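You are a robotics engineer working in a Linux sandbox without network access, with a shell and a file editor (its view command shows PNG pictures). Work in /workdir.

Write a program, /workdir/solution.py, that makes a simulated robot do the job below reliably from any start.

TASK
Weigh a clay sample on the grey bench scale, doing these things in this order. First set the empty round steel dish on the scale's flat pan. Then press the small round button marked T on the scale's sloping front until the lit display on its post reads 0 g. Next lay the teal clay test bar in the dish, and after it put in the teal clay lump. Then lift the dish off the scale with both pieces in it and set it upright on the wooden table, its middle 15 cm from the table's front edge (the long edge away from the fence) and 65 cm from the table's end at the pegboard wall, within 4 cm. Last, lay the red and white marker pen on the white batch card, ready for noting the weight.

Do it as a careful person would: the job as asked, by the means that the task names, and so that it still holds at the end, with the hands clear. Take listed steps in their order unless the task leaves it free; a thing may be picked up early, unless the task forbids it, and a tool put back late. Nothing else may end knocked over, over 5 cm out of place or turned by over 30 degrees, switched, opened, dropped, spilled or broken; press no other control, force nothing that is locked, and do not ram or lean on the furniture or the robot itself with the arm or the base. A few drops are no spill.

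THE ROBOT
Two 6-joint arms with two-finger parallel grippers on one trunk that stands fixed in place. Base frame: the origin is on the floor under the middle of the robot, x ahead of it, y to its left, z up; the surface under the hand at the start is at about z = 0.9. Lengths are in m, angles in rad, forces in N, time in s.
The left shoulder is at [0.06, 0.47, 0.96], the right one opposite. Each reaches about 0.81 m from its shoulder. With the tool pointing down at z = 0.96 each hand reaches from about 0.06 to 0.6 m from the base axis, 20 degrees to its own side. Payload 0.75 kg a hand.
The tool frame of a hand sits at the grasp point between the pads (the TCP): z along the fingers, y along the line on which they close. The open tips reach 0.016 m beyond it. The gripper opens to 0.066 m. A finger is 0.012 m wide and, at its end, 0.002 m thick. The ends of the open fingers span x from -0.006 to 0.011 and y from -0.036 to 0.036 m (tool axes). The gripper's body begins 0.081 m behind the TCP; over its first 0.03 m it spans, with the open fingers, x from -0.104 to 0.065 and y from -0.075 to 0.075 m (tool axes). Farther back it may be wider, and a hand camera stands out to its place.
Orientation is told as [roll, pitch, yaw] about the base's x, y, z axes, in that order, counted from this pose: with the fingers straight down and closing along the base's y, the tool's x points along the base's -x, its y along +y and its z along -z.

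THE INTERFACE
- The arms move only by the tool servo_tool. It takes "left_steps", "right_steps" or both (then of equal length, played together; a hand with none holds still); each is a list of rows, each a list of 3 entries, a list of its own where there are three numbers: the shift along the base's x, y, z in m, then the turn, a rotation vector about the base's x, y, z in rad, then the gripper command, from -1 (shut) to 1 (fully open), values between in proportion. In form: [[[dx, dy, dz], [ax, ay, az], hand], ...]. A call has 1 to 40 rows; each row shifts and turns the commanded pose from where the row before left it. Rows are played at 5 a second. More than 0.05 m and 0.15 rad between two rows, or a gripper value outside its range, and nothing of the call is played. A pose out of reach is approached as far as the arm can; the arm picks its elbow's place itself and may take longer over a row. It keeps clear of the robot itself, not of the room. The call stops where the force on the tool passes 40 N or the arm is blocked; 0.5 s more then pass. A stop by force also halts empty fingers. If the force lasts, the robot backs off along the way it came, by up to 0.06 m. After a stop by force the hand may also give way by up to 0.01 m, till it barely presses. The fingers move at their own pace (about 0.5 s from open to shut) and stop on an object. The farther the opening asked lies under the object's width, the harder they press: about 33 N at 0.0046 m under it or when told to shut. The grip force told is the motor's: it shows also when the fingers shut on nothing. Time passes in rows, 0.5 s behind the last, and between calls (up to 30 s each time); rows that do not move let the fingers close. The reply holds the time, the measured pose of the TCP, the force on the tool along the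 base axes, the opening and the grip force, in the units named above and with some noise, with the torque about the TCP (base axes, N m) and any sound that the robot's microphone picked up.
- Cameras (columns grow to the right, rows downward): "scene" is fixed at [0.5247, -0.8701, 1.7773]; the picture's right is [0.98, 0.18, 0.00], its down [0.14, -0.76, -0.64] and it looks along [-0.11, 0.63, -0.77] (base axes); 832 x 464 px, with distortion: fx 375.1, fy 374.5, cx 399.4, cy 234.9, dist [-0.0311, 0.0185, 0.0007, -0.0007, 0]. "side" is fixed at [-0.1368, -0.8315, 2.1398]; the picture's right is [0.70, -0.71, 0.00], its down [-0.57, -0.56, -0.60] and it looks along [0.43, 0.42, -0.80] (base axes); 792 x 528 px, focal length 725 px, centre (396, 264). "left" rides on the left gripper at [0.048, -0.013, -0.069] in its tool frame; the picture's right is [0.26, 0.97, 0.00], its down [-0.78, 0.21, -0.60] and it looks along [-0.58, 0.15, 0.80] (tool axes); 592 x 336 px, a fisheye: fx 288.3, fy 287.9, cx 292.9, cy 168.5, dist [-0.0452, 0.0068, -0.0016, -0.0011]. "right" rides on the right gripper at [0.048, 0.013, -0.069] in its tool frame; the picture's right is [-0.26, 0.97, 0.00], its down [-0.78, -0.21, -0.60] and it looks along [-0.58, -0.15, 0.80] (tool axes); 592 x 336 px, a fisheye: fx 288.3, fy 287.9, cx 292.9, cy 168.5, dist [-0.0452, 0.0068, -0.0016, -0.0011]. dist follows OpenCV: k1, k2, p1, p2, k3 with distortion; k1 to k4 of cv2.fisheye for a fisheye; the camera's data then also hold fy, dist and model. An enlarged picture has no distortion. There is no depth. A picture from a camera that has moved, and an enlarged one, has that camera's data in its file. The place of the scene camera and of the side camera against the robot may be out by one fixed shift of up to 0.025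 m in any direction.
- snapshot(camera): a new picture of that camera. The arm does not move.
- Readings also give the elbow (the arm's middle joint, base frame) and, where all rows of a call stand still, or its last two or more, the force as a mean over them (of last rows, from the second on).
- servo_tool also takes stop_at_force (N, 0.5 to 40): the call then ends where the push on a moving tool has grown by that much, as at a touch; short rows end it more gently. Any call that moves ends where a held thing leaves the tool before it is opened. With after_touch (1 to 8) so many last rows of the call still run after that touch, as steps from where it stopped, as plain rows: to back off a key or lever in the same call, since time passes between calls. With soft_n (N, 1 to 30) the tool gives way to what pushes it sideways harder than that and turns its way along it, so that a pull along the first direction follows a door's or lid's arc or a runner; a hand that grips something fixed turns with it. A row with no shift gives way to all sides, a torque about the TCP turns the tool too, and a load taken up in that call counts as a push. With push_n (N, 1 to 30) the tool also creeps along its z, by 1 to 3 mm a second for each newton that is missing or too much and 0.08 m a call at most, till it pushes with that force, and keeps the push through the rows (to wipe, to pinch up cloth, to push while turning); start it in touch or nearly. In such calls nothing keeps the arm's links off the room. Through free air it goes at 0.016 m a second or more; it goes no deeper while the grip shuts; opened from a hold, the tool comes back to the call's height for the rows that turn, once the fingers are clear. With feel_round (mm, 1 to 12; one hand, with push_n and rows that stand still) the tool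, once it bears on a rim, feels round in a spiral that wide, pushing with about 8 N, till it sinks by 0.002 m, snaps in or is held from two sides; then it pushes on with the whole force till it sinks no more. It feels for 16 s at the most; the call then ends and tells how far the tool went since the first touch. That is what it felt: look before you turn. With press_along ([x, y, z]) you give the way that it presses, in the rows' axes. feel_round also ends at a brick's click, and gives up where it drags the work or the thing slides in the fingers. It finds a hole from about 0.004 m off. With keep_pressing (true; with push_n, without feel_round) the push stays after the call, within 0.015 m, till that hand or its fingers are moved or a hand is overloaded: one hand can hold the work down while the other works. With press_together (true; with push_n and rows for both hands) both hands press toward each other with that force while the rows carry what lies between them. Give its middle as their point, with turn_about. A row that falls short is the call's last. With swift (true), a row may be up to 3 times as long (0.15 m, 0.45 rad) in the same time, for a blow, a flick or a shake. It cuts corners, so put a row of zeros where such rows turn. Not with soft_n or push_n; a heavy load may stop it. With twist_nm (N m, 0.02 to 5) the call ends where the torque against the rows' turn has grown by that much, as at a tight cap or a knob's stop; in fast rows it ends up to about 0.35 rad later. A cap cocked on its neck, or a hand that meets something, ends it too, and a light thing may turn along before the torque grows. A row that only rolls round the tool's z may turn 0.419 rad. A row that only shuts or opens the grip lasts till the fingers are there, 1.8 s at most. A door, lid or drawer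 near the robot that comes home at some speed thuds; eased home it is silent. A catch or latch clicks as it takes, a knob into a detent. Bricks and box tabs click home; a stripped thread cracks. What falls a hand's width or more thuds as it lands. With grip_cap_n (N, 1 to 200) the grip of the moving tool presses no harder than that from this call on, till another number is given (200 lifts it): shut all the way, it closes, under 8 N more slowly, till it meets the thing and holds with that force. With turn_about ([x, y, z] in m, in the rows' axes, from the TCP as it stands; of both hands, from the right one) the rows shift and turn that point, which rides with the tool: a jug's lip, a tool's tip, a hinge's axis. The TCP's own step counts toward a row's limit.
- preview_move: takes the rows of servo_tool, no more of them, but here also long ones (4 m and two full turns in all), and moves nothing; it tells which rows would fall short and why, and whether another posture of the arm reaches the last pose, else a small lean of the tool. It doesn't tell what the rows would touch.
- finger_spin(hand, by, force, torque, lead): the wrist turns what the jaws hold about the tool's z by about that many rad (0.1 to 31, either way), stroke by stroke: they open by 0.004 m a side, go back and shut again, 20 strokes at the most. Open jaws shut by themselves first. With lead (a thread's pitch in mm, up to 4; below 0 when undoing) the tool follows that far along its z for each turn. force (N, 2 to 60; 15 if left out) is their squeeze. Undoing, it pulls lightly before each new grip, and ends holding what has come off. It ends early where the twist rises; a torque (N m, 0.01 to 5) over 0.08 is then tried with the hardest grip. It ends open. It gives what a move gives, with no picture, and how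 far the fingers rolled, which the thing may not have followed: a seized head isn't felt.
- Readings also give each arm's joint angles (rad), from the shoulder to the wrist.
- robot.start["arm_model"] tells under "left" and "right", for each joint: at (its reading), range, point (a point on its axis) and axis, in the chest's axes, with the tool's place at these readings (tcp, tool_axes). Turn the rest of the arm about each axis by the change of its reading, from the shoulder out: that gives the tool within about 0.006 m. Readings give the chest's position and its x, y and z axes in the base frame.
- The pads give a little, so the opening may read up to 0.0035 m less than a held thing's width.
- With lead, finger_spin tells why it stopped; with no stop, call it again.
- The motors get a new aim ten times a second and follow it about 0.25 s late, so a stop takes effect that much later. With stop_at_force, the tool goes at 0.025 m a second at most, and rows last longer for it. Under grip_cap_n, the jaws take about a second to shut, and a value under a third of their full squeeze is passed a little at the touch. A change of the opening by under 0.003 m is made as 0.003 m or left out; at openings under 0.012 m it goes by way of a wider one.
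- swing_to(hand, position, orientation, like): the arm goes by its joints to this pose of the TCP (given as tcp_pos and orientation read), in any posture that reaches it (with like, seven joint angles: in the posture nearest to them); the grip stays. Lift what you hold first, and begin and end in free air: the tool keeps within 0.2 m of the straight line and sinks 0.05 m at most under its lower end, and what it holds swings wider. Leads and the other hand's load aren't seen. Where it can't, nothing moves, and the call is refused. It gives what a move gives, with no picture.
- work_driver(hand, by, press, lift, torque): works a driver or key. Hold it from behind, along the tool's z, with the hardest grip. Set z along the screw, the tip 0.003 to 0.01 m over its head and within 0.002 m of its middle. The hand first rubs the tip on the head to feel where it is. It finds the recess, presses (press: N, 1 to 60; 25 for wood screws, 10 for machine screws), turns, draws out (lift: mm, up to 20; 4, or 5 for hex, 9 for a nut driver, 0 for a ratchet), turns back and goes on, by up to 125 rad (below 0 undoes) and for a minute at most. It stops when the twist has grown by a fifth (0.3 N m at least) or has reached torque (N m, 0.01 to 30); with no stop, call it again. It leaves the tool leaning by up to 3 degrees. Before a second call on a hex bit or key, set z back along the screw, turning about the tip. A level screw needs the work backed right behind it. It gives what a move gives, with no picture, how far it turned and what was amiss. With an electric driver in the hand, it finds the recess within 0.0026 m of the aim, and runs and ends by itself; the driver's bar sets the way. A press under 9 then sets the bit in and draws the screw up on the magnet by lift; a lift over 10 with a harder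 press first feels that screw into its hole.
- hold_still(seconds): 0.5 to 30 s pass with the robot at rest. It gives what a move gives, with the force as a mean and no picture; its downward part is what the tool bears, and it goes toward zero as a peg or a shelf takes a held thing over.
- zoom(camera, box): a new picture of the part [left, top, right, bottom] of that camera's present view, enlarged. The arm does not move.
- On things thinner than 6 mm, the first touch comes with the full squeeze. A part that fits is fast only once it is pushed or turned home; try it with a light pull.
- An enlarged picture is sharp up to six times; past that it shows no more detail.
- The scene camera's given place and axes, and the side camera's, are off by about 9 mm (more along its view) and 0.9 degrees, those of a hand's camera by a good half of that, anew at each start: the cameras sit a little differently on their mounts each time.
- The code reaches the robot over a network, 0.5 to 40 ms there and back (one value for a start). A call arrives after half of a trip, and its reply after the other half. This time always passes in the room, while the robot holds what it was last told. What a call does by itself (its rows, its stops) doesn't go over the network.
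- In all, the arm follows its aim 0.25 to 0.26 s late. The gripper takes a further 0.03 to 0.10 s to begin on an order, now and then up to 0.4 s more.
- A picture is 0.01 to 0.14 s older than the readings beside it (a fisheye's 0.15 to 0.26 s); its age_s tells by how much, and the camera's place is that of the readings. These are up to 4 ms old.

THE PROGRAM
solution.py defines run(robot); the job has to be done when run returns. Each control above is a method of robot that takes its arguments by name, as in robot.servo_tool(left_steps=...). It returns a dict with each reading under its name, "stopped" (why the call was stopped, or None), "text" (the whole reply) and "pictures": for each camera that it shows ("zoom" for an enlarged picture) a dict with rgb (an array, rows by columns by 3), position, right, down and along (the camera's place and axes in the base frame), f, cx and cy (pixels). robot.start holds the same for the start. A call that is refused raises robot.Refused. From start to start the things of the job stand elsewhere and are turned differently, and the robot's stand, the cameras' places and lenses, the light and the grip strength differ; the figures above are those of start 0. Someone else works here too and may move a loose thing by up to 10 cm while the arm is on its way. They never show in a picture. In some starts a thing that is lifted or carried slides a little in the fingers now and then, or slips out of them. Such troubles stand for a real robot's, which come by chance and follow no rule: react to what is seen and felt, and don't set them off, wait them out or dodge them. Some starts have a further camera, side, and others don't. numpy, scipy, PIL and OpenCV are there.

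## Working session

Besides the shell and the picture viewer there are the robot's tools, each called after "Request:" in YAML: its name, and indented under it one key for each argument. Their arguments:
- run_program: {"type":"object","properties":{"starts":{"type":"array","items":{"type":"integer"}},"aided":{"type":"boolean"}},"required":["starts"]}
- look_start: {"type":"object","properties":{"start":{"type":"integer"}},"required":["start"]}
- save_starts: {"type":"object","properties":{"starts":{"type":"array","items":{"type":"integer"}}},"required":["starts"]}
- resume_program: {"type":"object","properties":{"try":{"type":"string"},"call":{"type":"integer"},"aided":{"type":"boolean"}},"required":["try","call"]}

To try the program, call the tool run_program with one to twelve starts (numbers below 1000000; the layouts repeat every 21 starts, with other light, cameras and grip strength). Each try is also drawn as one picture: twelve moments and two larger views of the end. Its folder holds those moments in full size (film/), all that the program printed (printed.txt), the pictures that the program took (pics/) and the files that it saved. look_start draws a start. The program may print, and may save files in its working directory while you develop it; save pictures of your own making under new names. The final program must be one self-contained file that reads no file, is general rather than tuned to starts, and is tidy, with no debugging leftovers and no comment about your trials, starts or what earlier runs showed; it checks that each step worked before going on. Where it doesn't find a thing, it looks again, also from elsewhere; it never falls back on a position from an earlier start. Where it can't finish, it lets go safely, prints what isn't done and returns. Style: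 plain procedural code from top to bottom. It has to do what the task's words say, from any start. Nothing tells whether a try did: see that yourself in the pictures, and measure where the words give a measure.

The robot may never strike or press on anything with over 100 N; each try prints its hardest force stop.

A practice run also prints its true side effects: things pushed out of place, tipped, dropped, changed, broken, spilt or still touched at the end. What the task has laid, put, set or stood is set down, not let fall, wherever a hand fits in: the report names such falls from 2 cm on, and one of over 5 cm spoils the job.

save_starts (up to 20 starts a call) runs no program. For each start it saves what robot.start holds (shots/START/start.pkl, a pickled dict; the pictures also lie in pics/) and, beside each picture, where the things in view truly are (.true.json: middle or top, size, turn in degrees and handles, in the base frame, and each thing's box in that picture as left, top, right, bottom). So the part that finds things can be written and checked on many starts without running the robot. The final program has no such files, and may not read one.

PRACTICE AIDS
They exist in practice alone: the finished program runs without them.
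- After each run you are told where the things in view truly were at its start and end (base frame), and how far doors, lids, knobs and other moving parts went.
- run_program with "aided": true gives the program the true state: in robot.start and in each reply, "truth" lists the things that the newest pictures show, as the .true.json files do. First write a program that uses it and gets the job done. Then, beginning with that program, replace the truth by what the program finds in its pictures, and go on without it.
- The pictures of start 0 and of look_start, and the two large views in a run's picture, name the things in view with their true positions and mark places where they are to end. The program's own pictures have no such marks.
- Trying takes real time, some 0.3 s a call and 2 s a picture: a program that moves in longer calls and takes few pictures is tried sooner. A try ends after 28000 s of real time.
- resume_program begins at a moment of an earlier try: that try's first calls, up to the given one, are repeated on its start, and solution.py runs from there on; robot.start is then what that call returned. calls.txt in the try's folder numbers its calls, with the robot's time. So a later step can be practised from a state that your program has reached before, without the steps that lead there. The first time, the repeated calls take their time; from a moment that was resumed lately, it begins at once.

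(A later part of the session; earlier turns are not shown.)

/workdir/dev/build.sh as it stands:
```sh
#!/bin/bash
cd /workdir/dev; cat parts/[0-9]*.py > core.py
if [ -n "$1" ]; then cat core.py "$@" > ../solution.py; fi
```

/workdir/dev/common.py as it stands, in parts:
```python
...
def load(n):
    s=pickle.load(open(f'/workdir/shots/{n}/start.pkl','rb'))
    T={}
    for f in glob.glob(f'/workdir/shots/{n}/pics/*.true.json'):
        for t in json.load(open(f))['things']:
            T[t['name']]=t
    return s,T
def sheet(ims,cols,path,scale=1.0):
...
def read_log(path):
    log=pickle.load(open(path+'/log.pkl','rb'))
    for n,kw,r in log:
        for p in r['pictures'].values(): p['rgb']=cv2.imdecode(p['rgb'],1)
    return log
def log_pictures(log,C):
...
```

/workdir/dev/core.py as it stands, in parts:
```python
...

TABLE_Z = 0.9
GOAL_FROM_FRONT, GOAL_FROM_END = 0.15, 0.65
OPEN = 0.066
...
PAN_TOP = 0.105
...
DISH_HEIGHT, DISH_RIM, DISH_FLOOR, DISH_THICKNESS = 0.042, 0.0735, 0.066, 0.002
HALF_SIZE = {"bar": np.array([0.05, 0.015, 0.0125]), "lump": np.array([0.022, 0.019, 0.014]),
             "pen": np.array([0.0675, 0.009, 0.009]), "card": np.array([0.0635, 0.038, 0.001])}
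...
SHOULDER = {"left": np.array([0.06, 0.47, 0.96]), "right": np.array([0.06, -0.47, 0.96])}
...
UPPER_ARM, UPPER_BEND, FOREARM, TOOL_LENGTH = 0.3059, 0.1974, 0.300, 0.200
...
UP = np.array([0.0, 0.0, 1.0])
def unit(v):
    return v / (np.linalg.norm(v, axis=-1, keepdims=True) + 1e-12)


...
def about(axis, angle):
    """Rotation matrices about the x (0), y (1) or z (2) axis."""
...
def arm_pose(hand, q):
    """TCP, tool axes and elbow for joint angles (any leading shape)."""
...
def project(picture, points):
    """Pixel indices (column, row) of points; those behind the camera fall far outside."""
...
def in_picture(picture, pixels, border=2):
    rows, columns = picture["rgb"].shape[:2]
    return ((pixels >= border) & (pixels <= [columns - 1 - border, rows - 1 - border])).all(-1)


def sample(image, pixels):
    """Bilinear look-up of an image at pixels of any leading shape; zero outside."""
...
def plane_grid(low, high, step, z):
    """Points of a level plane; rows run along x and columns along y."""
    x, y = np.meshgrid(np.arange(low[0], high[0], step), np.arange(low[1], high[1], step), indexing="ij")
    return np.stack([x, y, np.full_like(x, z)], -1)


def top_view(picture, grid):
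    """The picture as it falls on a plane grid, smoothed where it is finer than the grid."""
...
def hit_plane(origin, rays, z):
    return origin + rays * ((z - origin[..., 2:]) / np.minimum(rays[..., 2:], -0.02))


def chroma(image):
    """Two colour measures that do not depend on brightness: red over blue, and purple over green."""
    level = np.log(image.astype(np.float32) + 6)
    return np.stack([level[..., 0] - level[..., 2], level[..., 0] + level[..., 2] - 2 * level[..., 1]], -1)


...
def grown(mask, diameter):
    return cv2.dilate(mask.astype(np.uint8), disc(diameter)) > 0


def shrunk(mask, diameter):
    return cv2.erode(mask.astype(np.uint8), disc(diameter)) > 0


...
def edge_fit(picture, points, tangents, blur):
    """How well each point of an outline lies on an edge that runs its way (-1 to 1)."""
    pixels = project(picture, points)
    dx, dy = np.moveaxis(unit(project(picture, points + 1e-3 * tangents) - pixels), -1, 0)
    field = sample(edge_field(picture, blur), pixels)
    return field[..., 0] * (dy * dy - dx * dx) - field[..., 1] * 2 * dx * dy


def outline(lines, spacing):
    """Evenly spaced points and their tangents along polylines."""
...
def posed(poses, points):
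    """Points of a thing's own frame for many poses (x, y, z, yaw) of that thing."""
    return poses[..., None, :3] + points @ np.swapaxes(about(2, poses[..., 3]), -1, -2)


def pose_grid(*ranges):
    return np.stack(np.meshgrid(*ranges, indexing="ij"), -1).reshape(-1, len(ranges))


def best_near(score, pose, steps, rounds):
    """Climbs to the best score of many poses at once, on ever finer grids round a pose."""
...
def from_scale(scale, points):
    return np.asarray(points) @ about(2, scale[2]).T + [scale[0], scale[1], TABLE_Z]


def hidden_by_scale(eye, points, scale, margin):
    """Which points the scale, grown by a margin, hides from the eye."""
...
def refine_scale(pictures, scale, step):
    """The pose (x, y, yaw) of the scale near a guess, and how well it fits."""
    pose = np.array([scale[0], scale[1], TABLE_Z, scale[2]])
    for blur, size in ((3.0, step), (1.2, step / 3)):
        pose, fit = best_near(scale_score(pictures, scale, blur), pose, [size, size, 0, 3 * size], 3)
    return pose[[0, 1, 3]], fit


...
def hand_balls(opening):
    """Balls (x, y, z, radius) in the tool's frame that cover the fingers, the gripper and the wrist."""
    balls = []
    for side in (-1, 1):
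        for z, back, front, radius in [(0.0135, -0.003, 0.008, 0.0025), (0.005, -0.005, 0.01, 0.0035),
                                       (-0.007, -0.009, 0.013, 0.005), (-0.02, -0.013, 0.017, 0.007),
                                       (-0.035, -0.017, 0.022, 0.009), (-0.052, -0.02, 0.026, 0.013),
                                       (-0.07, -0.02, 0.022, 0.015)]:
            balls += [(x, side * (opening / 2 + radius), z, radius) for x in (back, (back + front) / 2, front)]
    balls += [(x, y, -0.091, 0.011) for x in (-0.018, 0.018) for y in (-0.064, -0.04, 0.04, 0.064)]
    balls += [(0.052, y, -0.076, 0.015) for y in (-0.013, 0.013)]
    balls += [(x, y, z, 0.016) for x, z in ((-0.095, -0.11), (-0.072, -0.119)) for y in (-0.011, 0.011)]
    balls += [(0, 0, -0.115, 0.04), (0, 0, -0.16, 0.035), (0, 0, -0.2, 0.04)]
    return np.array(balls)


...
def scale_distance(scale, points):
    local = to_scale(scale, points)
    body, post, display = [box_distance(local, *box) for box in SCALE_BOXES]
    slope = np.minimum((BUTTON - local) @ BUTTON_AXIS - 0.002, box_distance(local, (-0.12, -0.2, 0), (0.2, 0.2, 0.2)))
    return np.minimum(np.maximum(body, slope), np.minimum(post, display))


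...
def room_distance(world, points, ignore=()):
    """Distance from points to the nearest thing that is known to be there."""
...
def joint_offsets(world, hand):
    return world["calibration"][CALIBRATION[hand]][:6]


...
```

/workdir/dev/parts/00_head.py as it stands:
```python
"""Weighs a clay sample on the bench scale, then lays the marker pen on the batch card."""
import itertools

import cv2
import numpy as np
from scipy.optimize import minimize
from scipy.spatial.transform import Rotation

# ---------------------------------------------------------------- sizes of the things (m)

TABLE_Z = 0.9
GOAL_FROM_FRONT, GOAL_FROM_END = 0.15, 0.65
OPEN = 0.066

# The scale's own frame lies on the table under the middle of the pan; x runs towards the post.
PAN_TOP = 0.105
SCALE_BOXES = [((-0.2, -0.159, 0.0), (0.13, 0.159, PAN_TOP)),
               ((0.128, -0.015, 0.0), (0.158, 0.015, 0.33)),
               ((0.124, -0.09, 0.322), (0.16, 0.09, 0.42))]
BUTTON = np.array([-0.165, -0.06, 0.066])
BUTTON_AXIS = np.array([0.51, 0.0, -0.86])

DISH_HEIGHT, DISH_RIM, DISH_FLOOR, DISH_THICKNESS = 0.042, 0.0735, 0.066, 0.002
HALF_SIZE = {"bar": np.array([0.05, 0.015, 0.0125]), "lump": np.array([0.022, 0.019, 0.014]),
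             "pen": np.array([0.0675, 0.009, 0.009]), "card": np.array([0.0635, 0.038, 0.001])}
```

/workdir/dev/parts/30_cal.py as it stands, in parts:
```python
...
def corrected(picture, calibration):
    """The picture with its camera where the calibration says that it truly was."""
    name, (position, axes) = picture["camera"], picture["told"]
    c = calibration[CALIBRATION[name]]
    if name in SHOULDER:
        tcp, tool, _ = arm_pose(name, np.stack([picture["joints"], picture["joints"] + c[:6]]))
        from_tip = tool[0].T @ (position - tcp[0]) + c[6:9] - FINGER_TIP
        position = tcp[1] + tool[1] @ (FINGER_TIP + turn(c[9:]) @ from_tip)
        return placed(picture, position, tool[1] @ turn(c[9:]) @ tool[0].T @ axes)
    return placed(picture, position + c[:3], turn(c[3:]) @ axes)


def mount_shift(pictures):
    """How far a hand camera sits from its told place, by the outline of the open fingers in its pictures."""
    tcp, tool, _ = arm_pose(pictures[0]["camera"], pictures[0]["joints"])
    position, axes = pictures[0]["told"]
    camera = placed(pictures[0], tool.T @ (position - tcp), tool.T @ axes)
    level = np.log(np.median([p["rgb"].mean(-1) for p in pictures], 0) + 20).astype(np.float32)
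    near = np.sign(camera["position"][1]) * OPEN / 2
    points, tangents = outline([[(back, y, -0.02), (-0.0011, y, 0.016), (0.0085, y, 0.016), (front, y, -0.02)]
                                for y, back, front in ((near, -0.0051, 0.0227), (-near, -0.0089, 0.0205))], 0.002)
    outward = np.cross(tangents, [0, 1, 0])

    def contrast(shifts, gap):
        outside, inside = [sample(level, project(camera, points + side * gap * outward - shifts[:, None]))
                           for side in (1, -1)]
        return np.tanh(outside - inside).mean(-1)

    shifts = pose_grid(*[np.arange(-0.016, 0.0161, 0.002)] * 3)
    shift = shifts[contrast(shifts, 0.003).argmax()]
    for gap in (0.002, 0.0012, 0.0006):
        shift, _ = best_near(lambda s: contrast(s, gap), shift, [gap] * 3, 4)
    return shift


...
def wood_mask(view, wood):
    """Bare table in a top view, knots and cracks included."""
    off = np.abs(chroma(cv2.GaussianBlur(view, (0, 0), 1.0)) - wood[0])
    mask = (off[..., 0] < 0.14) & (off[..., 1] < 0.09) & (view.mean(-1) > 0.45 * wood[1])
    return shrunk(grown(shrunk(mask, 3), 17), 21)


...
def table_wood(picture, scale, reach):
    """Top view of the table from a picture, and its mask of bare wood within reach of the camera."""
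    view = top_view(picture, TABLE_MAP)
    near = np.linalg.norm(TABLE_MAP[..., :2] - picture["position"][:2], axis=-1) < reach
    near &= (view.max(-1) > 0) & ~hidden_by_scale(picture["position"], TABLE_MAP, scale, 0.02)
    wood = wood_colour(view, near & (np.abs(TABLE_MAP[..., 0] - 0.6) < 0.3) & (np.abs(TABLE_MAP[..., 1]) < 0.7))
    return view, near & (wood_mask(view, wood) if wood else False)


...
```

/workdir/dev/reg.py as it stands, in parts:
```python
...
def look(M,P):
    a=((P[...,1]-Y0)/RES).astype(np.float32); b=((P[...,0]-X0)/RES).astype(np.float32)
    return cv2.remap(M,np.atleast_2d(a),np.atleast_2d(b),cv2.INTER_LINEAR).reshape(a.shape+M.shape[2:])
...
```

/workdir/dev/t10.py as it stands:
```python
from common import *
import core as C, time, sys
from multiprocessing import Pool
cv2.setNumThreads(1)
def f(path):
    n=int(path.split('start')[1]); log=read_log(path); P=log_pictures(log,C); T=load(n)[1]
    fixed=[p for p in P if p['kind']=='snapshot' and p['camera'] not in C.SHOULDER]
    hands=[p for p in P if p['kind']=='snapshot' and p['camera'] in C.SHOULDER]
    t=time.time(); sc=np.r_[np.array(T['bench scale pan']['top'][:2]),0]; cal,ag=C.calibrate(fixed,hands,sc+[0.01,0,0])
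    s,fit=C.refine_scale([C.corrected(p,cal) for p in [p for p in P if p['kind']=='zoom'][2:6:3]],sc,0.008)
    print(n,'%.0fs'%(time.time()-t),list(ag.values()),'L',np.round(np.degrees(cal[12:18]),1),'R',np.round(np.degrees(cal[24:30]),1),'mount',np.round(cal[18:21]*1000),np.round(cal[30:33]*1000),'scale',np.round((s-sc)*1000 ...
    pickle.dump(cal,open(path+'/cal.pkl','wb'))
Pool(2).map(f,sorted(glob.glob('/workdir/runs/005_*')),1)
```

View /workdir/view/a.png

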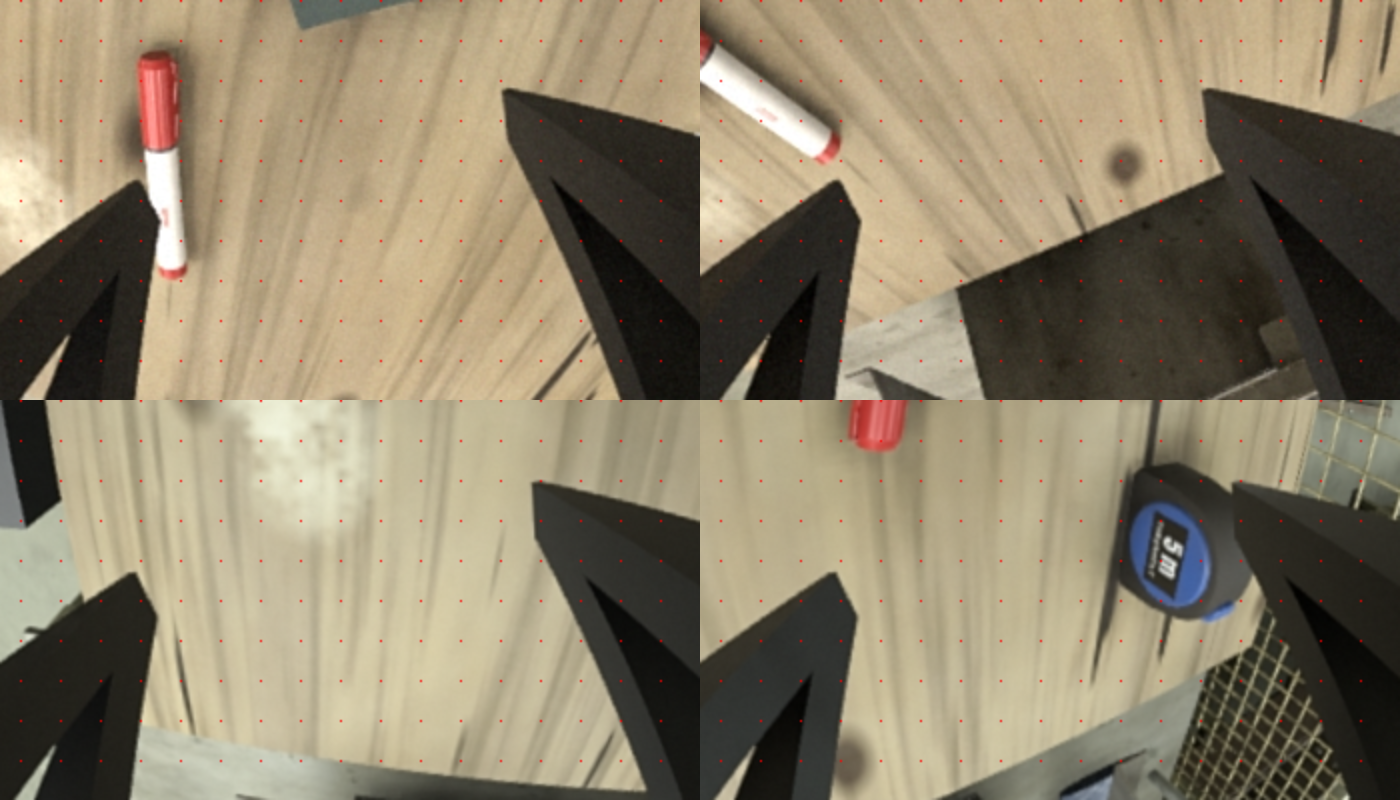

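```bash
cd /workdir/dev; python3 - <<'E'
s=open('parts/30_cal.py').read()
s=s.replace('''np.log(np.median([p["rgb"].mean(-1) for p in pictures], 0) + 20)''','''np.log(np.percentile([p["rgb"].mean(-1) for p in pictures], 70, 0) + 20)''')
s=s.replace('''    return view, near & (wood_mask(view, wood) if wood else False)
''','''    picture["cache"]["wood"] = wood
    return view, near & (wood_mask(view, wood) if wood else False)
''')
open('parts/30_cal.py','w').write(s)
s=open('parts/50_clear.py').read()
a=s.index('        for z, back, front, radius in'); b=s.index('            balls += [(x, side')
s=s[:a]+'''        for z, back, front, radius in [(0.0135, -0.002, 0.008, 0.0025), (0.005, -0.002, 0.009, 0.0035),
                                       (-0.007, -0.004, 0.012, 0.0055), (-0.02, -0.006, 0.015, 0.008),
                                       (-0.035, -0.008, 0.017, 0.0115), (-0.052, -0.011, 0.017, 0.015),
                                       (-0.07, -0.012, 0.012, 0.015)]:
'''+s[b:]
s=s.replace("for x in (-0.018, 0.018) for y in (-0.064, -0.04, 0.04, 0.064)]","for x in (-0.02, 0.02) for y in (-0.065, -0.04, 0.04, 0.065)]").replace("(x, y, -0.091, 0.011)","(x, y, -0.09, 0.012)")
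s=s.replace("((-0.095, -0.11), (-0.072, -0.119))","((-0.097, -0.107), (-0.074, -0.116))")
open('parts/50_clear.py','w').write(s)
s=open('parts/00_head.py').read()
s=s.replace("TABLE_Z = 0.9\n","TABLE_Z, TABLE_DEPTH, TABLE_LENGTH = 0.9, 0.73, 1.6\n")
open('parts/00_head.py','w').write(s)
E
cat > parts/55_find.py <<'E'
# ---------------------------------------------------------------- finding things in pictures

COLOURS = ("teal", "red", "white", "wood", "foreign")


def rod(x0, x1, radius):
    angles = np.linspace(0, 2 * np.pi, 12, endpoint=False)
    return np.array([(x, radius * np.cos(a), radius * np.sin(a)) for x in (x0, x1) for a in angles])


def corners(half):
    return np.array(list(itertools.product((-1, 1), repeat=3))) * half


# Each thing as convex parts of one colour, in its own frame.
SHAPES = {"bar": [("teal", corners(HALF_SIZE["bar"]))],
          "lump": [("teal", unit(pose_grid(*[[-1, -0.35, 0.35, 1]] * 3)) * HALF_SIZE["lump"])],
          "pen": [("red", rod(0.019, 0.0675, 0.009)), ("white", rod(-0.057, 0.018, 0.008)),
                  ("red", rod(-0.0675, -0.058, 0.008))],
          "card": [("white", corners(HALF_SIZE["card"]))]}


def clear_of_robot(world, picture):
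    """The pixels of a picture that the arms do not cover."""
    if "clear" not in picture["cache"]:
        covered = np.zeros(picture["rgb"].shape[:2], np.uint8)
        for hand, motors in picture["arms"].items():
            tcp, axes, elbow = arm_pose(hand, motors + joint_offsets(world, hand))
            balls = hand_balls(picture["widths"][hand])
            centres, radii = tcp + balls[:, :3] @ axes.T, balls[:, 3] + 0.001
            if hand != picture["camera"]:
                links = outline([[SHOULDER[hand], elbow, tcp - TOOL_LENGTH * axes[:, 2]]], 0.03)[0]
                centres, radii = np.r_[centres, links], np.r_[radii + 0.012, np.full(len(links), 0.06)]
            distances = np.linalg.norm(centres - picture["position"], axis=1)
            for pixel, radius, distance in zip(project(picture, centres), radii, distances):
                if pixel[0] > -999 and distance > radius + 0.014:
                    cv2.circle(covered, (int(pixel[0]), int(pixel[1])), int(picture["f"] * radius / distance), 1, -1)
        picture["cache"]["clear"] = (~shrunk(grown(covered, 9), 7)).astype(np.float32)
    return picture["cache"]["clear"]


def colour_masks(world, picture):
    """One layer for each of COLOURS, judged against the wood as that camera sees it."""
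    if "colours" not in picture["cache"]:
        image = cv2.GaussianBlur(picture["rgb"].astype(np.float32), (0, 0), 0.8)
        wood = world["wood"][picture["camera"]]
        warm, purple = np.moveaxis(chroma(image) - wood[:2], -1, 0)
        level = image.mean(-1) / wood[2]
        teal = (warm < -0.2) & (warm > -0.7) & (purple < 0.05) & (level > 0.22) & (level < 0.85)
        red = (purple > 0.35) & (warm > 0.1)
        white = (warm < -0.15) & (purple > 0.04) & (level > 0.85)
        bare = (np.abs(warm) < 0.12) & (np.abs(purple) < 0.08) & (level > 0.4)
        foreign = ((warm < -0.18) & (level < 0.85)) | (level < 0.2) | (np.abs(purple) > 0.25)
        picture["cache"]["colours"] = np.dstack([teal, red, white, bare, foreign]).astype(np.uint8) * 255
    return picture["cache"]["colours"]


def in_sight(world, picture, points):
    """Which points a picture shows well, with nothing known in front of them."""
    eye = picture["position"]
    seen = sample(clear_of_robot(world, picture), project(picture, points)) > 0.5
    if picture["camera"] in SHOULDER:
        seen &= np.linalg.norm(points[..., :2] - eye[:2], axis=-1) < 2.5 * (eye[2] - points[..., 2])
    seen[seen] = ~hidden_by_scale(eye, points[seen], world["scale"], 0.0)
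    return seen


def plane_colours(world, picture, grid):
    """The colours that a picture shows on a plane grid, and where it shows the plane at all."""
    seen = in_sight(world, picture, grid)
    if world["dish"] is not None:
        dish = world["dish"]
        at_rim = hit_plane(picture["position"], grid - picture["position"], dish[2] + DISH_HEIGHT)
        through, inside = [np.linalg.norm(p[..., :2] - dish[:2], axis=-1) for p in (at_rim, grid)]
        seen &= (through < DISH_RIM) == (inside < DISH_FLOOR)
    masks, pixels = colour_masks(world, picture), project(picture, grid)
    return {name: sample(masks[..., k].copy(), pixels) / np.float32(255) * seen for k, name in enumerate(COLOURS)}, seen


def fused_colours(world, pictures, grid):
    """The share of the pictures that show each colour on a plane grid, and how many see each cell."""
    total, count = {name: 0 for name in COLOURS}, 0
    for picture in pictures:
        colours, seen = plane_colours(world, picture, grid)
        total, count = {name: total[name] + colours[name] for name in COLOURS}, count + seen.astype(np.float32)
    return {name: total[name] / np.maximum(count, 1) for name in COLOURS}, count


def silhouette(points, eye, grid):
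    """The cells of a plane grid that a convex body covers as seen from an eye."""
    cells = (hit_plane(eye, points - eye, grid[0, 0, 2]) - grid[0, 0])[:, 1::-1] / (grid[1, 0, 0] - grid[0, 0, 0])
    mask = np.zeros(grid.shape[:2], np.uint8)
    cv2.fillConvexPoly(mask, cv2.convexHull(np.round(cells * 16).astype(np.int32)), 1, shift=4)
    return mask


def fit_shape(world, pictures, name, pose):
    """Fits a thing's silhouettes near a guess. Gives its pose, their overlap and the share seen of it."""
    size = HALF_SIZE[name][0] + 0.05
    grid = plane_grid(pose[:2] - size, pose[:2] + size, 0.001, pose[2])
    views = []
    for picture in pictures:
        colours, seen = plane_colours(world, picture, grid)
        eye = picture["position"]
        if name == "lump" and world["bar"] is not None:
            seen &= ~grown(silhouette(posed(world["bar"], SHAPES["bar"][0][1]), eye, grid), 7)
        if seen.mean() > 0.2:
            views.append((eye, seen, [(colours[colour] * seen, part) for colour, part in SHAPES[name]]))
    gains = [(eye, (2 * hits - seen).astype(np.float32), part) for eye, seen, parts in views for hits, part in parts]

    def score(poses):
        return np.array([sum(cv2.sumElems(gain * silhouette(posed(p, part), eye, grid))[0] for eye, gain, part in gains)
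                         for p in poses])

    if not views:
        return pose, 0.0, 0.0
    pose, _ = best_near(score, pose, [0.004, 0.004, 0, 0.4 if name == "lump" else 0.12], 5)
    common, either, share = 0, 1, 0
    for eye, seen, parts in views:
        masks = [silhouette(posed(pose, part), eye, grid) > 0 for _, part in parts]
        whole = np.any(masks, 0)
        share = max(share, seen[whole].mean())
        common += sum(hits[mask].sum() for (hits, _), mask in zip(parts, masks))
        either += seen[whole].sum() + parts[0][0][grown(whole, 21) & ~whole].sum()
    return pose, common / either, share


def shape_guesses(world, pictures, name, low, high, floor):
    """The likeliest poses of a thing that lies at a height within a rectangle, by its footprint."""
    step = 0.003
    grid = plane_grid(np.array(low) - 0.06, np.array(high) + 0.06, step, floor + HALF_SIZE[name][2])
    colours, count = fused_colours(world, pictures, grid)
    known = np.minimum(count, 1)
    patch, above = plane_grid((-0.09, -0.09), (0.091, 0.091), step, 0.0), 1e3 * UP
    yaws = np.radians([0] if name == "lump" else np.arange(0, 360 if name == "pen" else 180, 12))
    scores = []
    for yaw in yaws:
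        masks = [silhouette(part @ about(2, yaw).T, above, patch).astype(np.float32) for _, part in SHAPES[name]]
        whole = np.any(masks, 0)
        ring = (grown(whole, 11) & ~grown(whole, 5)).astype(np.float32)
        score = sum(cv2.filter2D(2 * colours[colour] - known, -1, mask) for (colour, _), mask in zip(SHAPES[name], masks))
        scores.append((score - 0.5 * cv2.filter2D(colours[SHAPES[name][0][0]], -1, ring)) / whole.sum())
    score = np.where(((grid[..., :2] >= low) & (grid[..., :2] <= high)).all(-1), np.max(scores, 0), -1)
    guesses = []
    while score.max() > -0.1 and score.max() != 0 and len(guesses) < 3:
        cell = np.unravel_index(score.argmax(), score.shape)
        guesses.append(np.r_[grid[cell], yaws[np.argmax([s[cell] for s in scores])]])
        score[np.linalg.norm(grid - grid[cell], axis=-1) < 0.05] = -1
    return guesses


def search_areas(world, near, radius):
    """Rectangles, with their heights, of the table, the pan and the dish in which to look."""
    pan = from_scale(world["scale"], [0, 0, PAN_TOP])
    areas = [(np.array([world["front"], world["end"] - TABLE_LENGTH]) + 0.01,
              np.array([world["front"] + TABLE_DEPTH, world["end"]]) - 0.01, TABLE_Z),
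             (pan[:2] - [0.11, 0.15], pan[:2] + [0.11, 0.15], pan[2])]
    if near is not None:
        areas = [(np.maximum(low, near[:2] - radius), np.minimum(high, near[:2] + radius), z) for low, high, z in areas]
    return [(low, high, z) for low, high, z in areas if (low < high).all()]


def in_dish(world, name):
    return (world["dish"] is not None and world[name] is not None and abs(world[name][2] - world["dish"][2]) < 0.05
            and np.linalg.norm(world[name][:2] - world["dish"][:2]) < DISH_FLOOR - 0.01)


def find_shape(world, pictures, name, near=None, radius=0.14):
    """The pose (x, y, z, yaw) of the bar, lump, pen or card, or None."""
    found = []
    for low, high, floor in search_areas(world, near, radius)[:1 if name == "card" else 2]:
        for guess in shape_guesses(world, pictures, name, low, high, floor):
            if scale_distance(world["scale"], guess[:3]) > 0:
                sharp = sorted(pictures, key=lambda p: np.linalg.norm(p["position"] - guess[:3]) / p["f"])
                sharp = [p for p in sharp if in_sight(world, p, posed(guess, corners(HALF_SIZE[name]) / 2)).mean() > 0.4]
                found.append(fit_shape(world, sharp[:3], name, guess))
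    found = [(overlap, pose) for pose, overlap, share in found if overlap > 0.55 and share > 0.55]
    return max(found, key=lambda f: f[0])[1] if found else None


def dish_score(world, pictures, bases, width):
    """How well the circles of the rim and the floor lie on edges, for many places of the dish."""
    angles = np.linspace(0, 2 * np.pi, 32 if len(bases) > 500 else 90, endpoint=False)
    outward = np.stack([np.cos(angles), np.sin(angles), 0 * angles], 1)
    circles = np.r_[DISH_RIM * outward + DISH_HEIGHT * UP, (DISH_FLOOR - 0.001) * outward[::2] + 0.001 * UP]
    tangents = np.cross(UP, np.r_[outward, outward[::2]])
    total, count = np.zeros(len(bases)), np.zeros(len(bases))
    for picture in pictures:
        shown = np.flatnonzero(in_picture(picture, project(picture, bases), -0.3 * picture["f"]))
        if picture["camera"] in SHOULDER:
            shown = shown[np.linalg.norm(bases[shown] - picture["position"], axis=1) < 0.5]
        if len(shown):
            points = bases[shown, None] + circles
            distance = np.median(np.linalg.norm(bases[shown] - picture["position"], axis=1))
            blur = np.clip(np.round(width * picture["f"] / distance), 1, 5)
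            seen = in_sight(world, picture, points)
            total[shown] += (edge_fit(picture, points, tangents, blur) * seen).mean(-1)
            count[shown] += seen.mean(-1)
    return total / (np.maximum(count, 0.6) + 1e-9)


def find_dish(world, pictures, near=None, radius=0.14):
    """The middle of the upright dish's base, or None."""
    found = []
    for low, high, floor in search_areas(world, near, radius):
        bases = plane_grid(low, high, 0.007, floor).reshape(-1, 3)
        bases = bases[scale_distance(world["scale"], bases + 0.06 * UP) > 0.05]
        scores = dish_score(world, pictures, bases, 0.004) if len(bases) else []
        for _ in range(4 if len(bases) else 0):
            base = bases[scores.argmax()]
            scores[np.linalg.norm(bases - base, axis=1) < 0.02] = -1
            for width in (0.002, 0.0008):
                base, fit = best_near(lambda b: dish_score(world, pictures, b, width), base, [width, width, 0], 2)
            found.append((fit, base))
    world["debug"] = sorted(found, key=lambda f: -f[0])
    fit, base = max(found, key=lambda f: f[0], default=(0, None))
    return base if fit > 0.2 else None


def table_edges(world, pictures):
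    """The x of the table's front edge and the y of its end at the wall; None where not seen."""
    grid = plane_grid((0.08, -0.6), (0.85, 1.25), 0.003, TABLE_Z)
    edges = []
    for axis, inward, span in ((0, 1, (0.1, 0.45)), (1, -1, (0.5, 1.2))):
        places = grid[:, 0, 0] if axis == 0 else grid[0, :, 1]
        step, count = np.zeros(len(places)), np.zeros(len(places))
        for picture in pictures:
            colours, seen = plane_colours(world, picture, grid)
            wood, seen = np.moveaxis(colours["wood"], axis, 0), np.moveaxis(seen, axis, 0)
            over_table = (inward * (picture["position"][axis] - places) > 0)[:, None]
            for gap in (1, 2, 4, 8):
                both = np.roll(seen, gap, 0) & np.roll(seen, -gap, 0)
                weight = both * np.where(over_table, 1.0, 0.2)
                step += (inward * (np.roll(wood, -gap, 0) - np.roll(wood, gap, 0)) * weight).sum(1)
                count += weight.sum(1)
        score = np.where((places > span[0]) & (places < span[1]), step / (count + 200), 0)
        edges.append(places[score.argmax()] if score.max() > 0.2 else None)
        world["debug" + str(axis)] = score.max()
    return edges


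def find_clutter(world, pictures):
    """Circles and heights (x, y, radius, height) round whatever else stands on the table."""
    low, high, _ = search_areas(world, None, 0)[0]
    grid = plane_grid(low + 0.02, high - 0.02, 0.004, TABLE_Z + 0.025)
    colours, count = fused_colours(world, pictures, grid)
    other = (colours["foreign"] > 0.7) & (room_distance(dict(world, clutter=[]), grid, ["table"]) > 0.025)
    if world["dish"] is not None:
        other &= np.linalg.norm(grid - world["dish"], axis=-1) > DISH_RIM
    contours, _ = cv2.findContours(shrunk(other, 4).astype(np.uint8), cv2.RETR_EXTERNAL, cv2.CHAIN_APPROX_NONE)
    circles = [cv2.minEnclosingCircle(contour) for contour in contours if cv2.contourArea(contour) > 12]
    return [(*grid[int(row), int(column), :2], min(0.004 * radius + 0.012, 0.08), 0.085) for (column, row), radius in circles]


E
./build.sh; cat > t28.py <<'E'
from common import *
import core as C, time, sys
from multiprocessing import Pool
cv2.setNumThreads(1); np.set_printoptions(precision=0)
NAMES=dict(bar='clay test bar',lump='clay lump',pen='marker pen',card='batch card',dish='steel parts dish')
TAB={}
def f(path):
    n=int(path.split('start')[1]); log=read_log(path); P=log_pictures(log,C); T=load(n)[1]; cal=pickle.load(open(path+'/cal.pkl','rb'))
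    P=[C.corrected(p,cal) for p in P]; t=time.time()
    w=dict(calibration=cal,scale=np.r_[T['bench scale pan']['top'][:2],0],dish=None,bar=None,lump=None,pen=None,card=None,clutter=[])
    S=[p for p in P if p['kind']=='snapshot']
    for p in S: C.table_wood(p,w['scale'],0.5 if p['camera'] in C.SHOULDER else 3)
    w['wood']={c:np.median([np.r_[p['cache']['wood']] for p in S if p['camera']==c and p['cache']['wood']],0) for c in {p['camera'] for p in S}}
    w['scale'],_=C.refine_scale([p for p in S if p['camera'] not in C.SHOULDER],w['scale'],0.008)
    t0=time.time(); w['front'],w['end']=C.table_edges(w,S); out=['%.3f %.3f (%.2f %.2f)'%(w['front'] or 0,w['end'] or 0,w['debug0'],w['debug1'])]; t1=time.time()
    w['dish']=C.find_dish(w,S); t2=time.time()
    out+=['dish',(w['dish'][:2]-T[NAMES['dish']]['centre'][:2])*1000 if w['dish'] is not None else None,'%.2f/%.2f'%(w['debug'][0][0],max(f for f,b in w['debug'] if np.linalg.norm(b-w['debug'][0][1])>0.03))]
    for k in ('bar','lump','pen','card'):
        w[k]=C.find_shape(w,S,k); tr=T[NAMES[k]]; m=360 if k=='pen' else 180
        out+=[k,None if w[k] is None else np.r_[(w[k][:2]-tr['centre'][:2])*1000,(np.degrees(w[k][3])-tr['yaw']+m/2)%m-m/2]]
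    t3=time.time(); out+=[np.array(C.find_clutter(w,S))[...,:3].ravel()*100]
    print(n,*out,'%.0f %.0f %.0f'%(t1-t0,t2-t1,t3-t2),flush=True)
Pool(2).map(f,sorted(glob.glob('/workdir/runs/%s_*'%sys.argv[1])),1)
E
export OMP_NUM_THREADS=1 OPENBLAS_NUM_THREADS=1; sed -i 's/005_/006_/' t10.py; python3 t10.py | cut -c1-30,125-; python3 t28.py 006
```

```text
13 33s [15, 16, 8, 8] L [-0.6 scale [-7.  3. -8.]
11 33s [14, 14, 8, 6] L [-0.9 scale [-3.  5. -3.]
16 31s [15, 14, 7, 8] L [-0.5 scale [ 0. -1. -9.]
14 34s [13, 16, 8, 8] L [ 0.5 scale [-1. 13. 15.]
17 32s [16, 15, 8, 8] L [ 1.5 scale [ 0.  8. 15.]
18 32s [13, 14, 7, 7] L [-0.1 scale [0. 1. 6.]
19 27s [16, 16, 8, 8] L [ 0.2 scale [-6.  2.  5.]
2 29s [15, 16, 8, 8] L [-0.5 -] scale [-5.  5. -6.]
6 29s [14, 14, 8, 7] L [-1.7 -cale [-4.  2.  9.]
7 28s [13, 14, 7, 8] L [ 0.1 -cale [ 0. -1. -9.]
8 28s [15, 14, 8, 7] L [-0.4 -] scale [  0.   1. -15.]
9 28s [16, 14, 8, 8] L [-0.7 -cale [3. 4. 0.]
13 0.215 0.930 (0.71 0.59) dish [-3. -3.] 0.49/0.14 bar [-8. -0.  3.] lump [-7. -3.  7.] pen [-9.  2. -2.] card [-7. -1. -1.] [] 1 3 7
11 0.269 0.885 (0.72 0.51) dish [0. 3.] 0.48/0.17 bar [-4.  2.  2.] lump [-1. -2. 22.] pen [-1.  1. -0.] card [ 2.  0. -0.] [] 1 3 8
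14 0.218 0.831 (0.64 0.51) dish [-4.  5.] 0.44/0.15 bar [ 1. 10.  0.] lump [ 3.  8. 13.] pen [6. 9. 0.] card [ 6. 11.  1.] [] 1 3 7
16 0.320 0.924 (0.70 0.43) dish [ 0. -6.] 0.45/0.19 bar [-0.  3. -1.] lump [ 1. -4. 14.] pen [267. 724.  76.] card [ 2. -2.  0.] [ 91. -49.   3.  86. -48.   3.  61.  89.   7.  44.  89.   8.] 1 3 7
17 0.266 0.888 (0.65 0.53) dish [-5.  7.] 0.45/0.13 bar [ 7. 10.  0.] lump [ 3.  3. 16.] pen [9. 7. 1.] card [6. 9. 1.] [] 2 3 7
18 0.218 0.936 (0.77 0.56) dish [-4.  2.] 0.49/0.11 bar [ 3. -0.  3.] lump [ 1. -4. 12.] pen [ 6. -1.  0.] card [5. 1. 1.] [] 1 3 8
19 0.263 0.993 (0.89 0.62) dish [-4.  2.] 0.49/0.22 bar [-3.  5.  3.] lump [-4.  3.  5.] pen [-3.  0. -1.] card [-3.  3.  0.] [] 1 2 8
2 0.212 0.834 (0.83 0.63) dish [-3.  4.] 0.48/0.22 bar [-7.  2. -2.] lump [-6. -1. 20.] pen [ 328.   63. -105.] card [-5.  0.  0.] [ 80. -68.   3.] 2 3 7
6 0.266 0.933 (0.84 0.48) dish [-4.  5.] 0.46/0.18 bar [-6.  8.  2.] lump [-4.  4. 13.] pen [268. 155. 135.] card [-5. 10.  1.] [] 1 3 8
7 0.218 0.936 (0.84 0.66) dish [-2. -1.] 0.40/0.11 bar [-1. -1. -2.] lump [-2. -1. 10.] pen [188. 743.  -1.] card [-1. -2. -0.] [ 90. -45.   3.] 1 3 7
8 0.224 0.975 (0.59 0.52) dish [ 5. -7.] 0.43/0.22 bar [-3. -4. -0.] lump [-2. -7. 12.] pen [-2. -3. -0.] card [-2. -5. -1.] [42. 93.  8.] 1 3 7
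9 0.221 0.834 (0.71 0.62) dish [0. 1.] 0.46/0.16 bar [ 2.  2. -2.] lump [ 5. -4.  3.] pen [5. 3. 0.] card [5. 2. 0.] [] 1 3 7
```

```bash
cd /workdir/dev; cat >> common.py <<'E'
def offline_world(path,C):
    n=int(path.split('start')[1]); log=read_log(path); P=log_pictures(log,C); T=load(n%21)[1]; cal=pickle.load(open(path+'/cal.pkl','rb'))
    P=[C.corrected(p,cal) for p in P]
    w=dict(calibration=cal,scale=np.r_[T['bench scale pan']['top'][:2],0],dish=None,bar=None,lump=None,pen=None,card=None,clutter=[])
    S=[p for p in P if p['kind']=='snapshot']
    for p in S: C.table_wood(p,w['scale'],0.5 if p['camera'] in C.SHOULDER else 3)
    w['wood']={c:np.median([np.r_[p['cache']['wood']] for p in S if p['camera']==c and p['cache']['wood']],0) for c in {p['camera'] for p in S}}
    w['scale'],_=C.refine_scale([p for p in S if p['camera'] not in C.SHOULDER],w['scale'],0.008)
    w['front'],w['end']=C.table_edges(w,S)
    return w,S,P,T
E
cat > t29.py <<'E'
from common import *
import core as C
ims=[]
for n in (17,11,6,9):
    w,S,P,T=offline_world(f'/workdir/runs/006_start{n}',C)
    grid=C.plane_grid((0.2,-0.9),(1.1,0.5),0.003,0.925); col,count=C.fused_colours(w,S,grid)
    ims.append((np.dstack([col['foreign'],col['teal'],col['wood']*0.5])*255).astype(np.uint8))
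    ims.append(C.top_view([p for p in S if p['camera']=='scene'][0],grid).astype(np.uint8))
sheet(ims,4,'/workdir/view/a.png')
E
python3 t29.py
```

```text
(no output)
```

View /workdir/view/a.png

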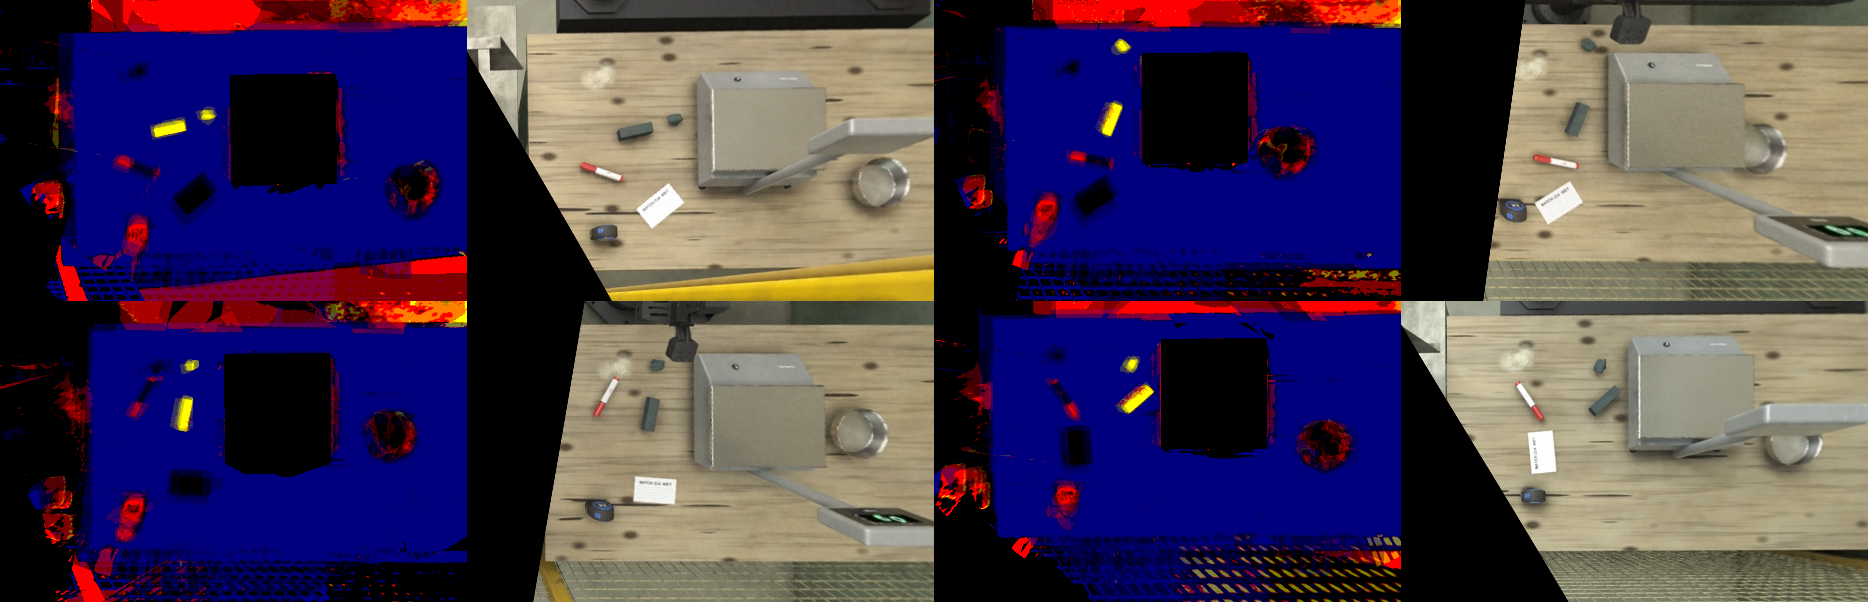

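```bash
cd /workdir/dev; python3 - <<'E'
s=open('parts/55_find.py').read()
s=s.replace("teal = (warm < -0.2) & (warm > -0.7) & (purple < 0.05) & (level > 0.22) & (level < 0.85)","teal = (warm < -0.2) & (warm > -0.7) & (purple < -0.27 - warm) & (purple < 0.09) & (level > 0.22) & (level < 0.85)")
a=s.index('    common, either, share = 0, 1, 0'); b=s.index('def shape_guesses')
s=s[:a]+'''    common, either, share = 0, 1, 0
    for eye, seen, parts in views:
        masks = [silhouette(posed(pose, part), eye, grid) > 0 for _, part in parts]
        whole = np.any(masks, 0)
        around = grown(whole, 21) & ~grown(whole, 5)
        share = max(share, seen[whole].mean())
        common += np.array([hits[mask].sum() for (hits, _), mask in zip(parts, masks)])
        either += np.array([seen[mask].sum() for mask in masks]) + parts[0][0][around].sum()
    return pose, (common / either)[:2].min(), share


'''+s[b:]
s=s.replace('''    found = [(overlap, pose) for''','''    world["debug"] = sorted([round(f[1], 2) for f in found])[::-1][:2]
    found = [(overlap, pose) for''')
s=s.replace('''    other = (colours["foreign"] > 0.7) & (room_distance(dict(world, clutter=[]), grid, ["table"]) > 0.025)''','''    other = shrunk(grown(colours["foreign"] > 0.6, 5), 5) & (room_distance(dict(world, clutter=[]), grid, ["table"]) > 0.035)''')
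s=s.replace("plane_grid(low + 0.02, high - 0.02, 0.004, TABLE_Z + 0.025)","plane_grid(low + 0.02, high - [0.02, 0.06], 0.004, TABLE_Z + 0.025)")
open('parts/55_find.py','w').write(s)
s=open('t28.py').read()
s=s.replace("m/2]]","m/2],w['debug']]").replace("'%.3f %.3f (%.2f %.2f)'%(w['front'] or 0,w['end'] or 0,w['debug0'],w['debug1'])","'%.3f %.3f'%(w['front'] or 0,w['end'] or 0)").replace(",'%.0f %.0f %.0f'%(t1-t0,t2-t1,t3-t2)","").replace("w['debug']]","*w['debug']]")
open('t28.py','w').write(s)
E
./build.sh; export OMP_NUM_THREADS=1 OPENBLAS_NUM_THREADS=1; python3 t28.py 006;  sed -i 's/006_/005_/' t10.py; python3 t10.py >/dev/null; python3 t28.py 005
```

```text
11 0.269 0.885 dish [0. 3.] 0.48/0.17 bar [-4.  3.  2.] 0.81 0.66 lump [-1. -1. 12.] 0.79 0.0 pen [-1.  1. -0.] 0.92 0.0 card [ 2.  0. -0.] 0.95 0.85 [ 85. -57.   3.  82. -56.   3.]
13 0.215 0.930 dish [-3. -3.] 0.49/0.14 bar [-8. -1.  3.] 0.8 0.71 lump [-7. -3.  7.] 0.77 0.0 pen [-9.  2. -2.] 0.73 0.0 card [-7. -1. -1.] 0.97 0.78 [ 83. -45.   5.]
14 0.218 0.831 dish [-4.  5.] 0.44/0.15 bar [ 1. 10.  1.] 0.83 0.68 lump [ 3.  8. 13.] 0.74 0.0 pen [6. 9. 0.] 0.84 0.0 card [ 6. 11.  1.] 0.98 0.84 [ 91. -53.   3.]
16 0.320 0.924 dish [ 0. -6.] 0.45/0.19 bar [-0.  3. -1.] 0.79 0.64 lump [ 1. -3. 19.] 0.69 0.0 pen [2. 3. 1.] 0.72 0.0 card [ 2. -2.  0.] 0.95 0.92 [ 90. -48.   7.]
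17 0.266 0.888 dish [-5.  7.] 0.45/0.13 bar [ 6. 11.  2.] 0.81 0.59 lump [ 2.  3. 16.] 0.76 0.0 pen [9. 7. 1.] 0.86 0.0 card [6. 9. 1.] 0.98 0.91 [ 90. -49.   4.]
18 0.218 0.936 dish [-4.  2.] 0.49/0.11 bar [2. 1. 2.] 0.82 0.71 lump [ 1. -3. 14.] 0.78 0.0 pen [ 6. -1.  0.] 0.89 0.0 card [5. 1. 1.] 0.98 0.84 [ 86. -45.   4.]
19 0.263 0.993 dish [-4.  2.] 0.49/0.22 bar [-3.  6.  5.] 0.81 0.63 lump [-4.  3.  5.] 0.67 0.0 pen [-3.  0. -1.] 0.83 0.0 card [-3.  3.  0.] 0.98 0.75 [ 82. -57.   4.]
2 0.212 0.834 dish [-3.  4.] 0.48/0.22 bar [-8.  3. -2.] 0.83 0.72 lump [-6. -2. 20.] 0.8 0.0 pen [-6. -1. -1.] 0.85 0.0 card [-5.  0.  0.] 0.99 0.74 [ 79. -67.   7.]
6 0.266 0.933 dish [-4.  5.] 0.46/0.18 bar [-6.  8.  3.] 0.78 0.7 lump [-5.  5. 27.] 0.71 0.51 pen [-1. 10.  1.] 0.71 0.0 card [-5. 10.  1.] 0.88 0.72 [ 82. -50.   5.]
7 0.218 0.936 dish [-2. -1.] 0.40/0.11 bar [ 0.  0. -4.] 0.81 0.75 lump [-2. -2. 10.] 0.74 0.0 pen [-0.  0. -1.] 0.79 0.0 card [-1. -2. -0.] 0.96 0.89 [ 88. -45.   5.]
8 0.224 0.975 dish [ 5. -7.] 0.43/0.22 bar [-4. -2. -0.] 0.83 0.73 lump [-2. -7. 16.] 0.79 0.62 pen [-2. -3. -0.] 0.86 0.0 card [-2. -5. -1.] 0.98 0.84 [ 77. -51.   4.]
9 0.221 0.834 dish [0. 1.] 0.46/0.16 bar [ 3.  3. -2.] 0.83 0.73 lump [ 4. -4.  3.] 0.77 0.0 pen [5. 3. 0.] 0.85 0.22 card [5. 2. 0.] 0.96 0.81 [ 78. -50.   4.]
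0 0.266 0.684 dish [-3.  2.] 0.46/0.14 bar [ 2.  2. -1.] 0.78 0.72 lump [ 4.  2. -5.] 0.7 0.0 pen [ 2. -2. -1.] 0.83 0.0 card [2. 2. 0.] 0.93 0.87 [ 76. -70.   4.]
1 0.224 0.843 dish [-4.  4.] 0.52/0.23 bar [7. 5. 5.] 0.77 0.62 lump [ 6.  0. 26.] 0.66 0.0 pen [7. 2. 0.] 0.87 0.0 card [7. 7. 1.] 0.97 0.82 [ 82. -55.   4.]
10 0.224 0.924 dish [  7. -10.] 0.56/0.22 bar [ 3. -9. -3.] 0.8 0.73 lump [ 1. -7. 16.] 0.68 0.0 pen [-0. -6. -0.] 0.76 0.0 card [ 0. -6.  0.] 0.96 0.88 [ 84. -48.   6.]
12 0.218 0.942 dish [-4.  5.] 0.46/0.18 bar [ 0. -4.  4.] 0.77 0.74 lump [ 7. -8. 25.] 0.71 0.0 pen [ 6. -4.  1.] 0.9 0.0 card [4. 3. 1.] 0.97 0.73 [ 78. -40.   4.]
15 0.230 0.984 dish [13. -5.] 0.44/0.20 bar [ 6. -5. -3.] 0.79 0.77 lump [  95. 1185.   71.] 0.63 0.0 pen [ 8. -5.  1.] 0.74 0.0 card [ 9. -4.  0.] 0.98 0.72 [ 72. -41.   3.]
20 0.269 0.786 dish [-6.  2.] 0.53/0.22 bar [ 8.  2. -2.] 0.75 0.72 lump [11. -0. 24.] 0.75 0.0 pen [ 9. -0. -1.] 0.86 0.0 card [9. 3. 0.] 0.97 0.86 [ 84. -71.   3.]
3 0.215 0.930 dish [-3. -0.] 0.43/0.18 bar [ 0.  4. -1.] 0.78 0.67 lump [-2. -3.  3.] 0.74 0.0 pen [ 0.  3. -2.] 0.77 0.0 card [1. 5. 1.] 0.97 0.8 [ 78. -54.   4.]
22 0.221 0.846 dish [-3.  7.] 0.42/0.21 bar [5. 1. 3.] 0.77 0.74 lump [  14. 1182.  -38.] 0.64 0.0 pen [ 6.  0. -0.] 0.87 0.0 card [5. 6. 1.] 0.98 0.76 [ 82. -54.   4.]
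37 0.317 0.930 dish [-2. -7.] 0.51/0.21 bar [-1. -1. -1.] 0.68 0.65 lump [-2. -9.  3.] 0.74 0.0 pen [-4. -7. -1.] 0.71 0.0 card [-3. -6.  1.] 0.96 0.93 [ 87. -48.   4.]
30 0.224 0.834 dish [ 4. -1.] 0.39/0.17 bar [ 4.  3. -2.] 0.76 0.69 lump [ 6. -5.  5.] 0.74 0.0 pen [5. 0. 0.] 0.88 0.31 card [ 7. -1.  1.] 0.99 0.84 [ 78. -50.   4.]
5 0.275 0.777 dish [ 6. -9.] 0.45/0.19 bar [ -3. -11.   1.] 0.71 0.69 lump [ -2. -13. -23.] 0.64 0.0 pen [-0. -9. -2.] 0.82 0.0 card [ -2. -10.  -1.] 0.98 0.68 [ 88. -62.   6.]
4 0.281 0.867 dish [  9. -15.] 0.48/0.22 bar [  7. -13.  -1.] 0.79 0.78 lump [ 5. -9. 22.] 0.68 0.0 pen [ 3. -8.  0.] 0.86 0.0 card [ 5. -9. -1.] 0.95 0.89 [ 94. -51.   5.]
```

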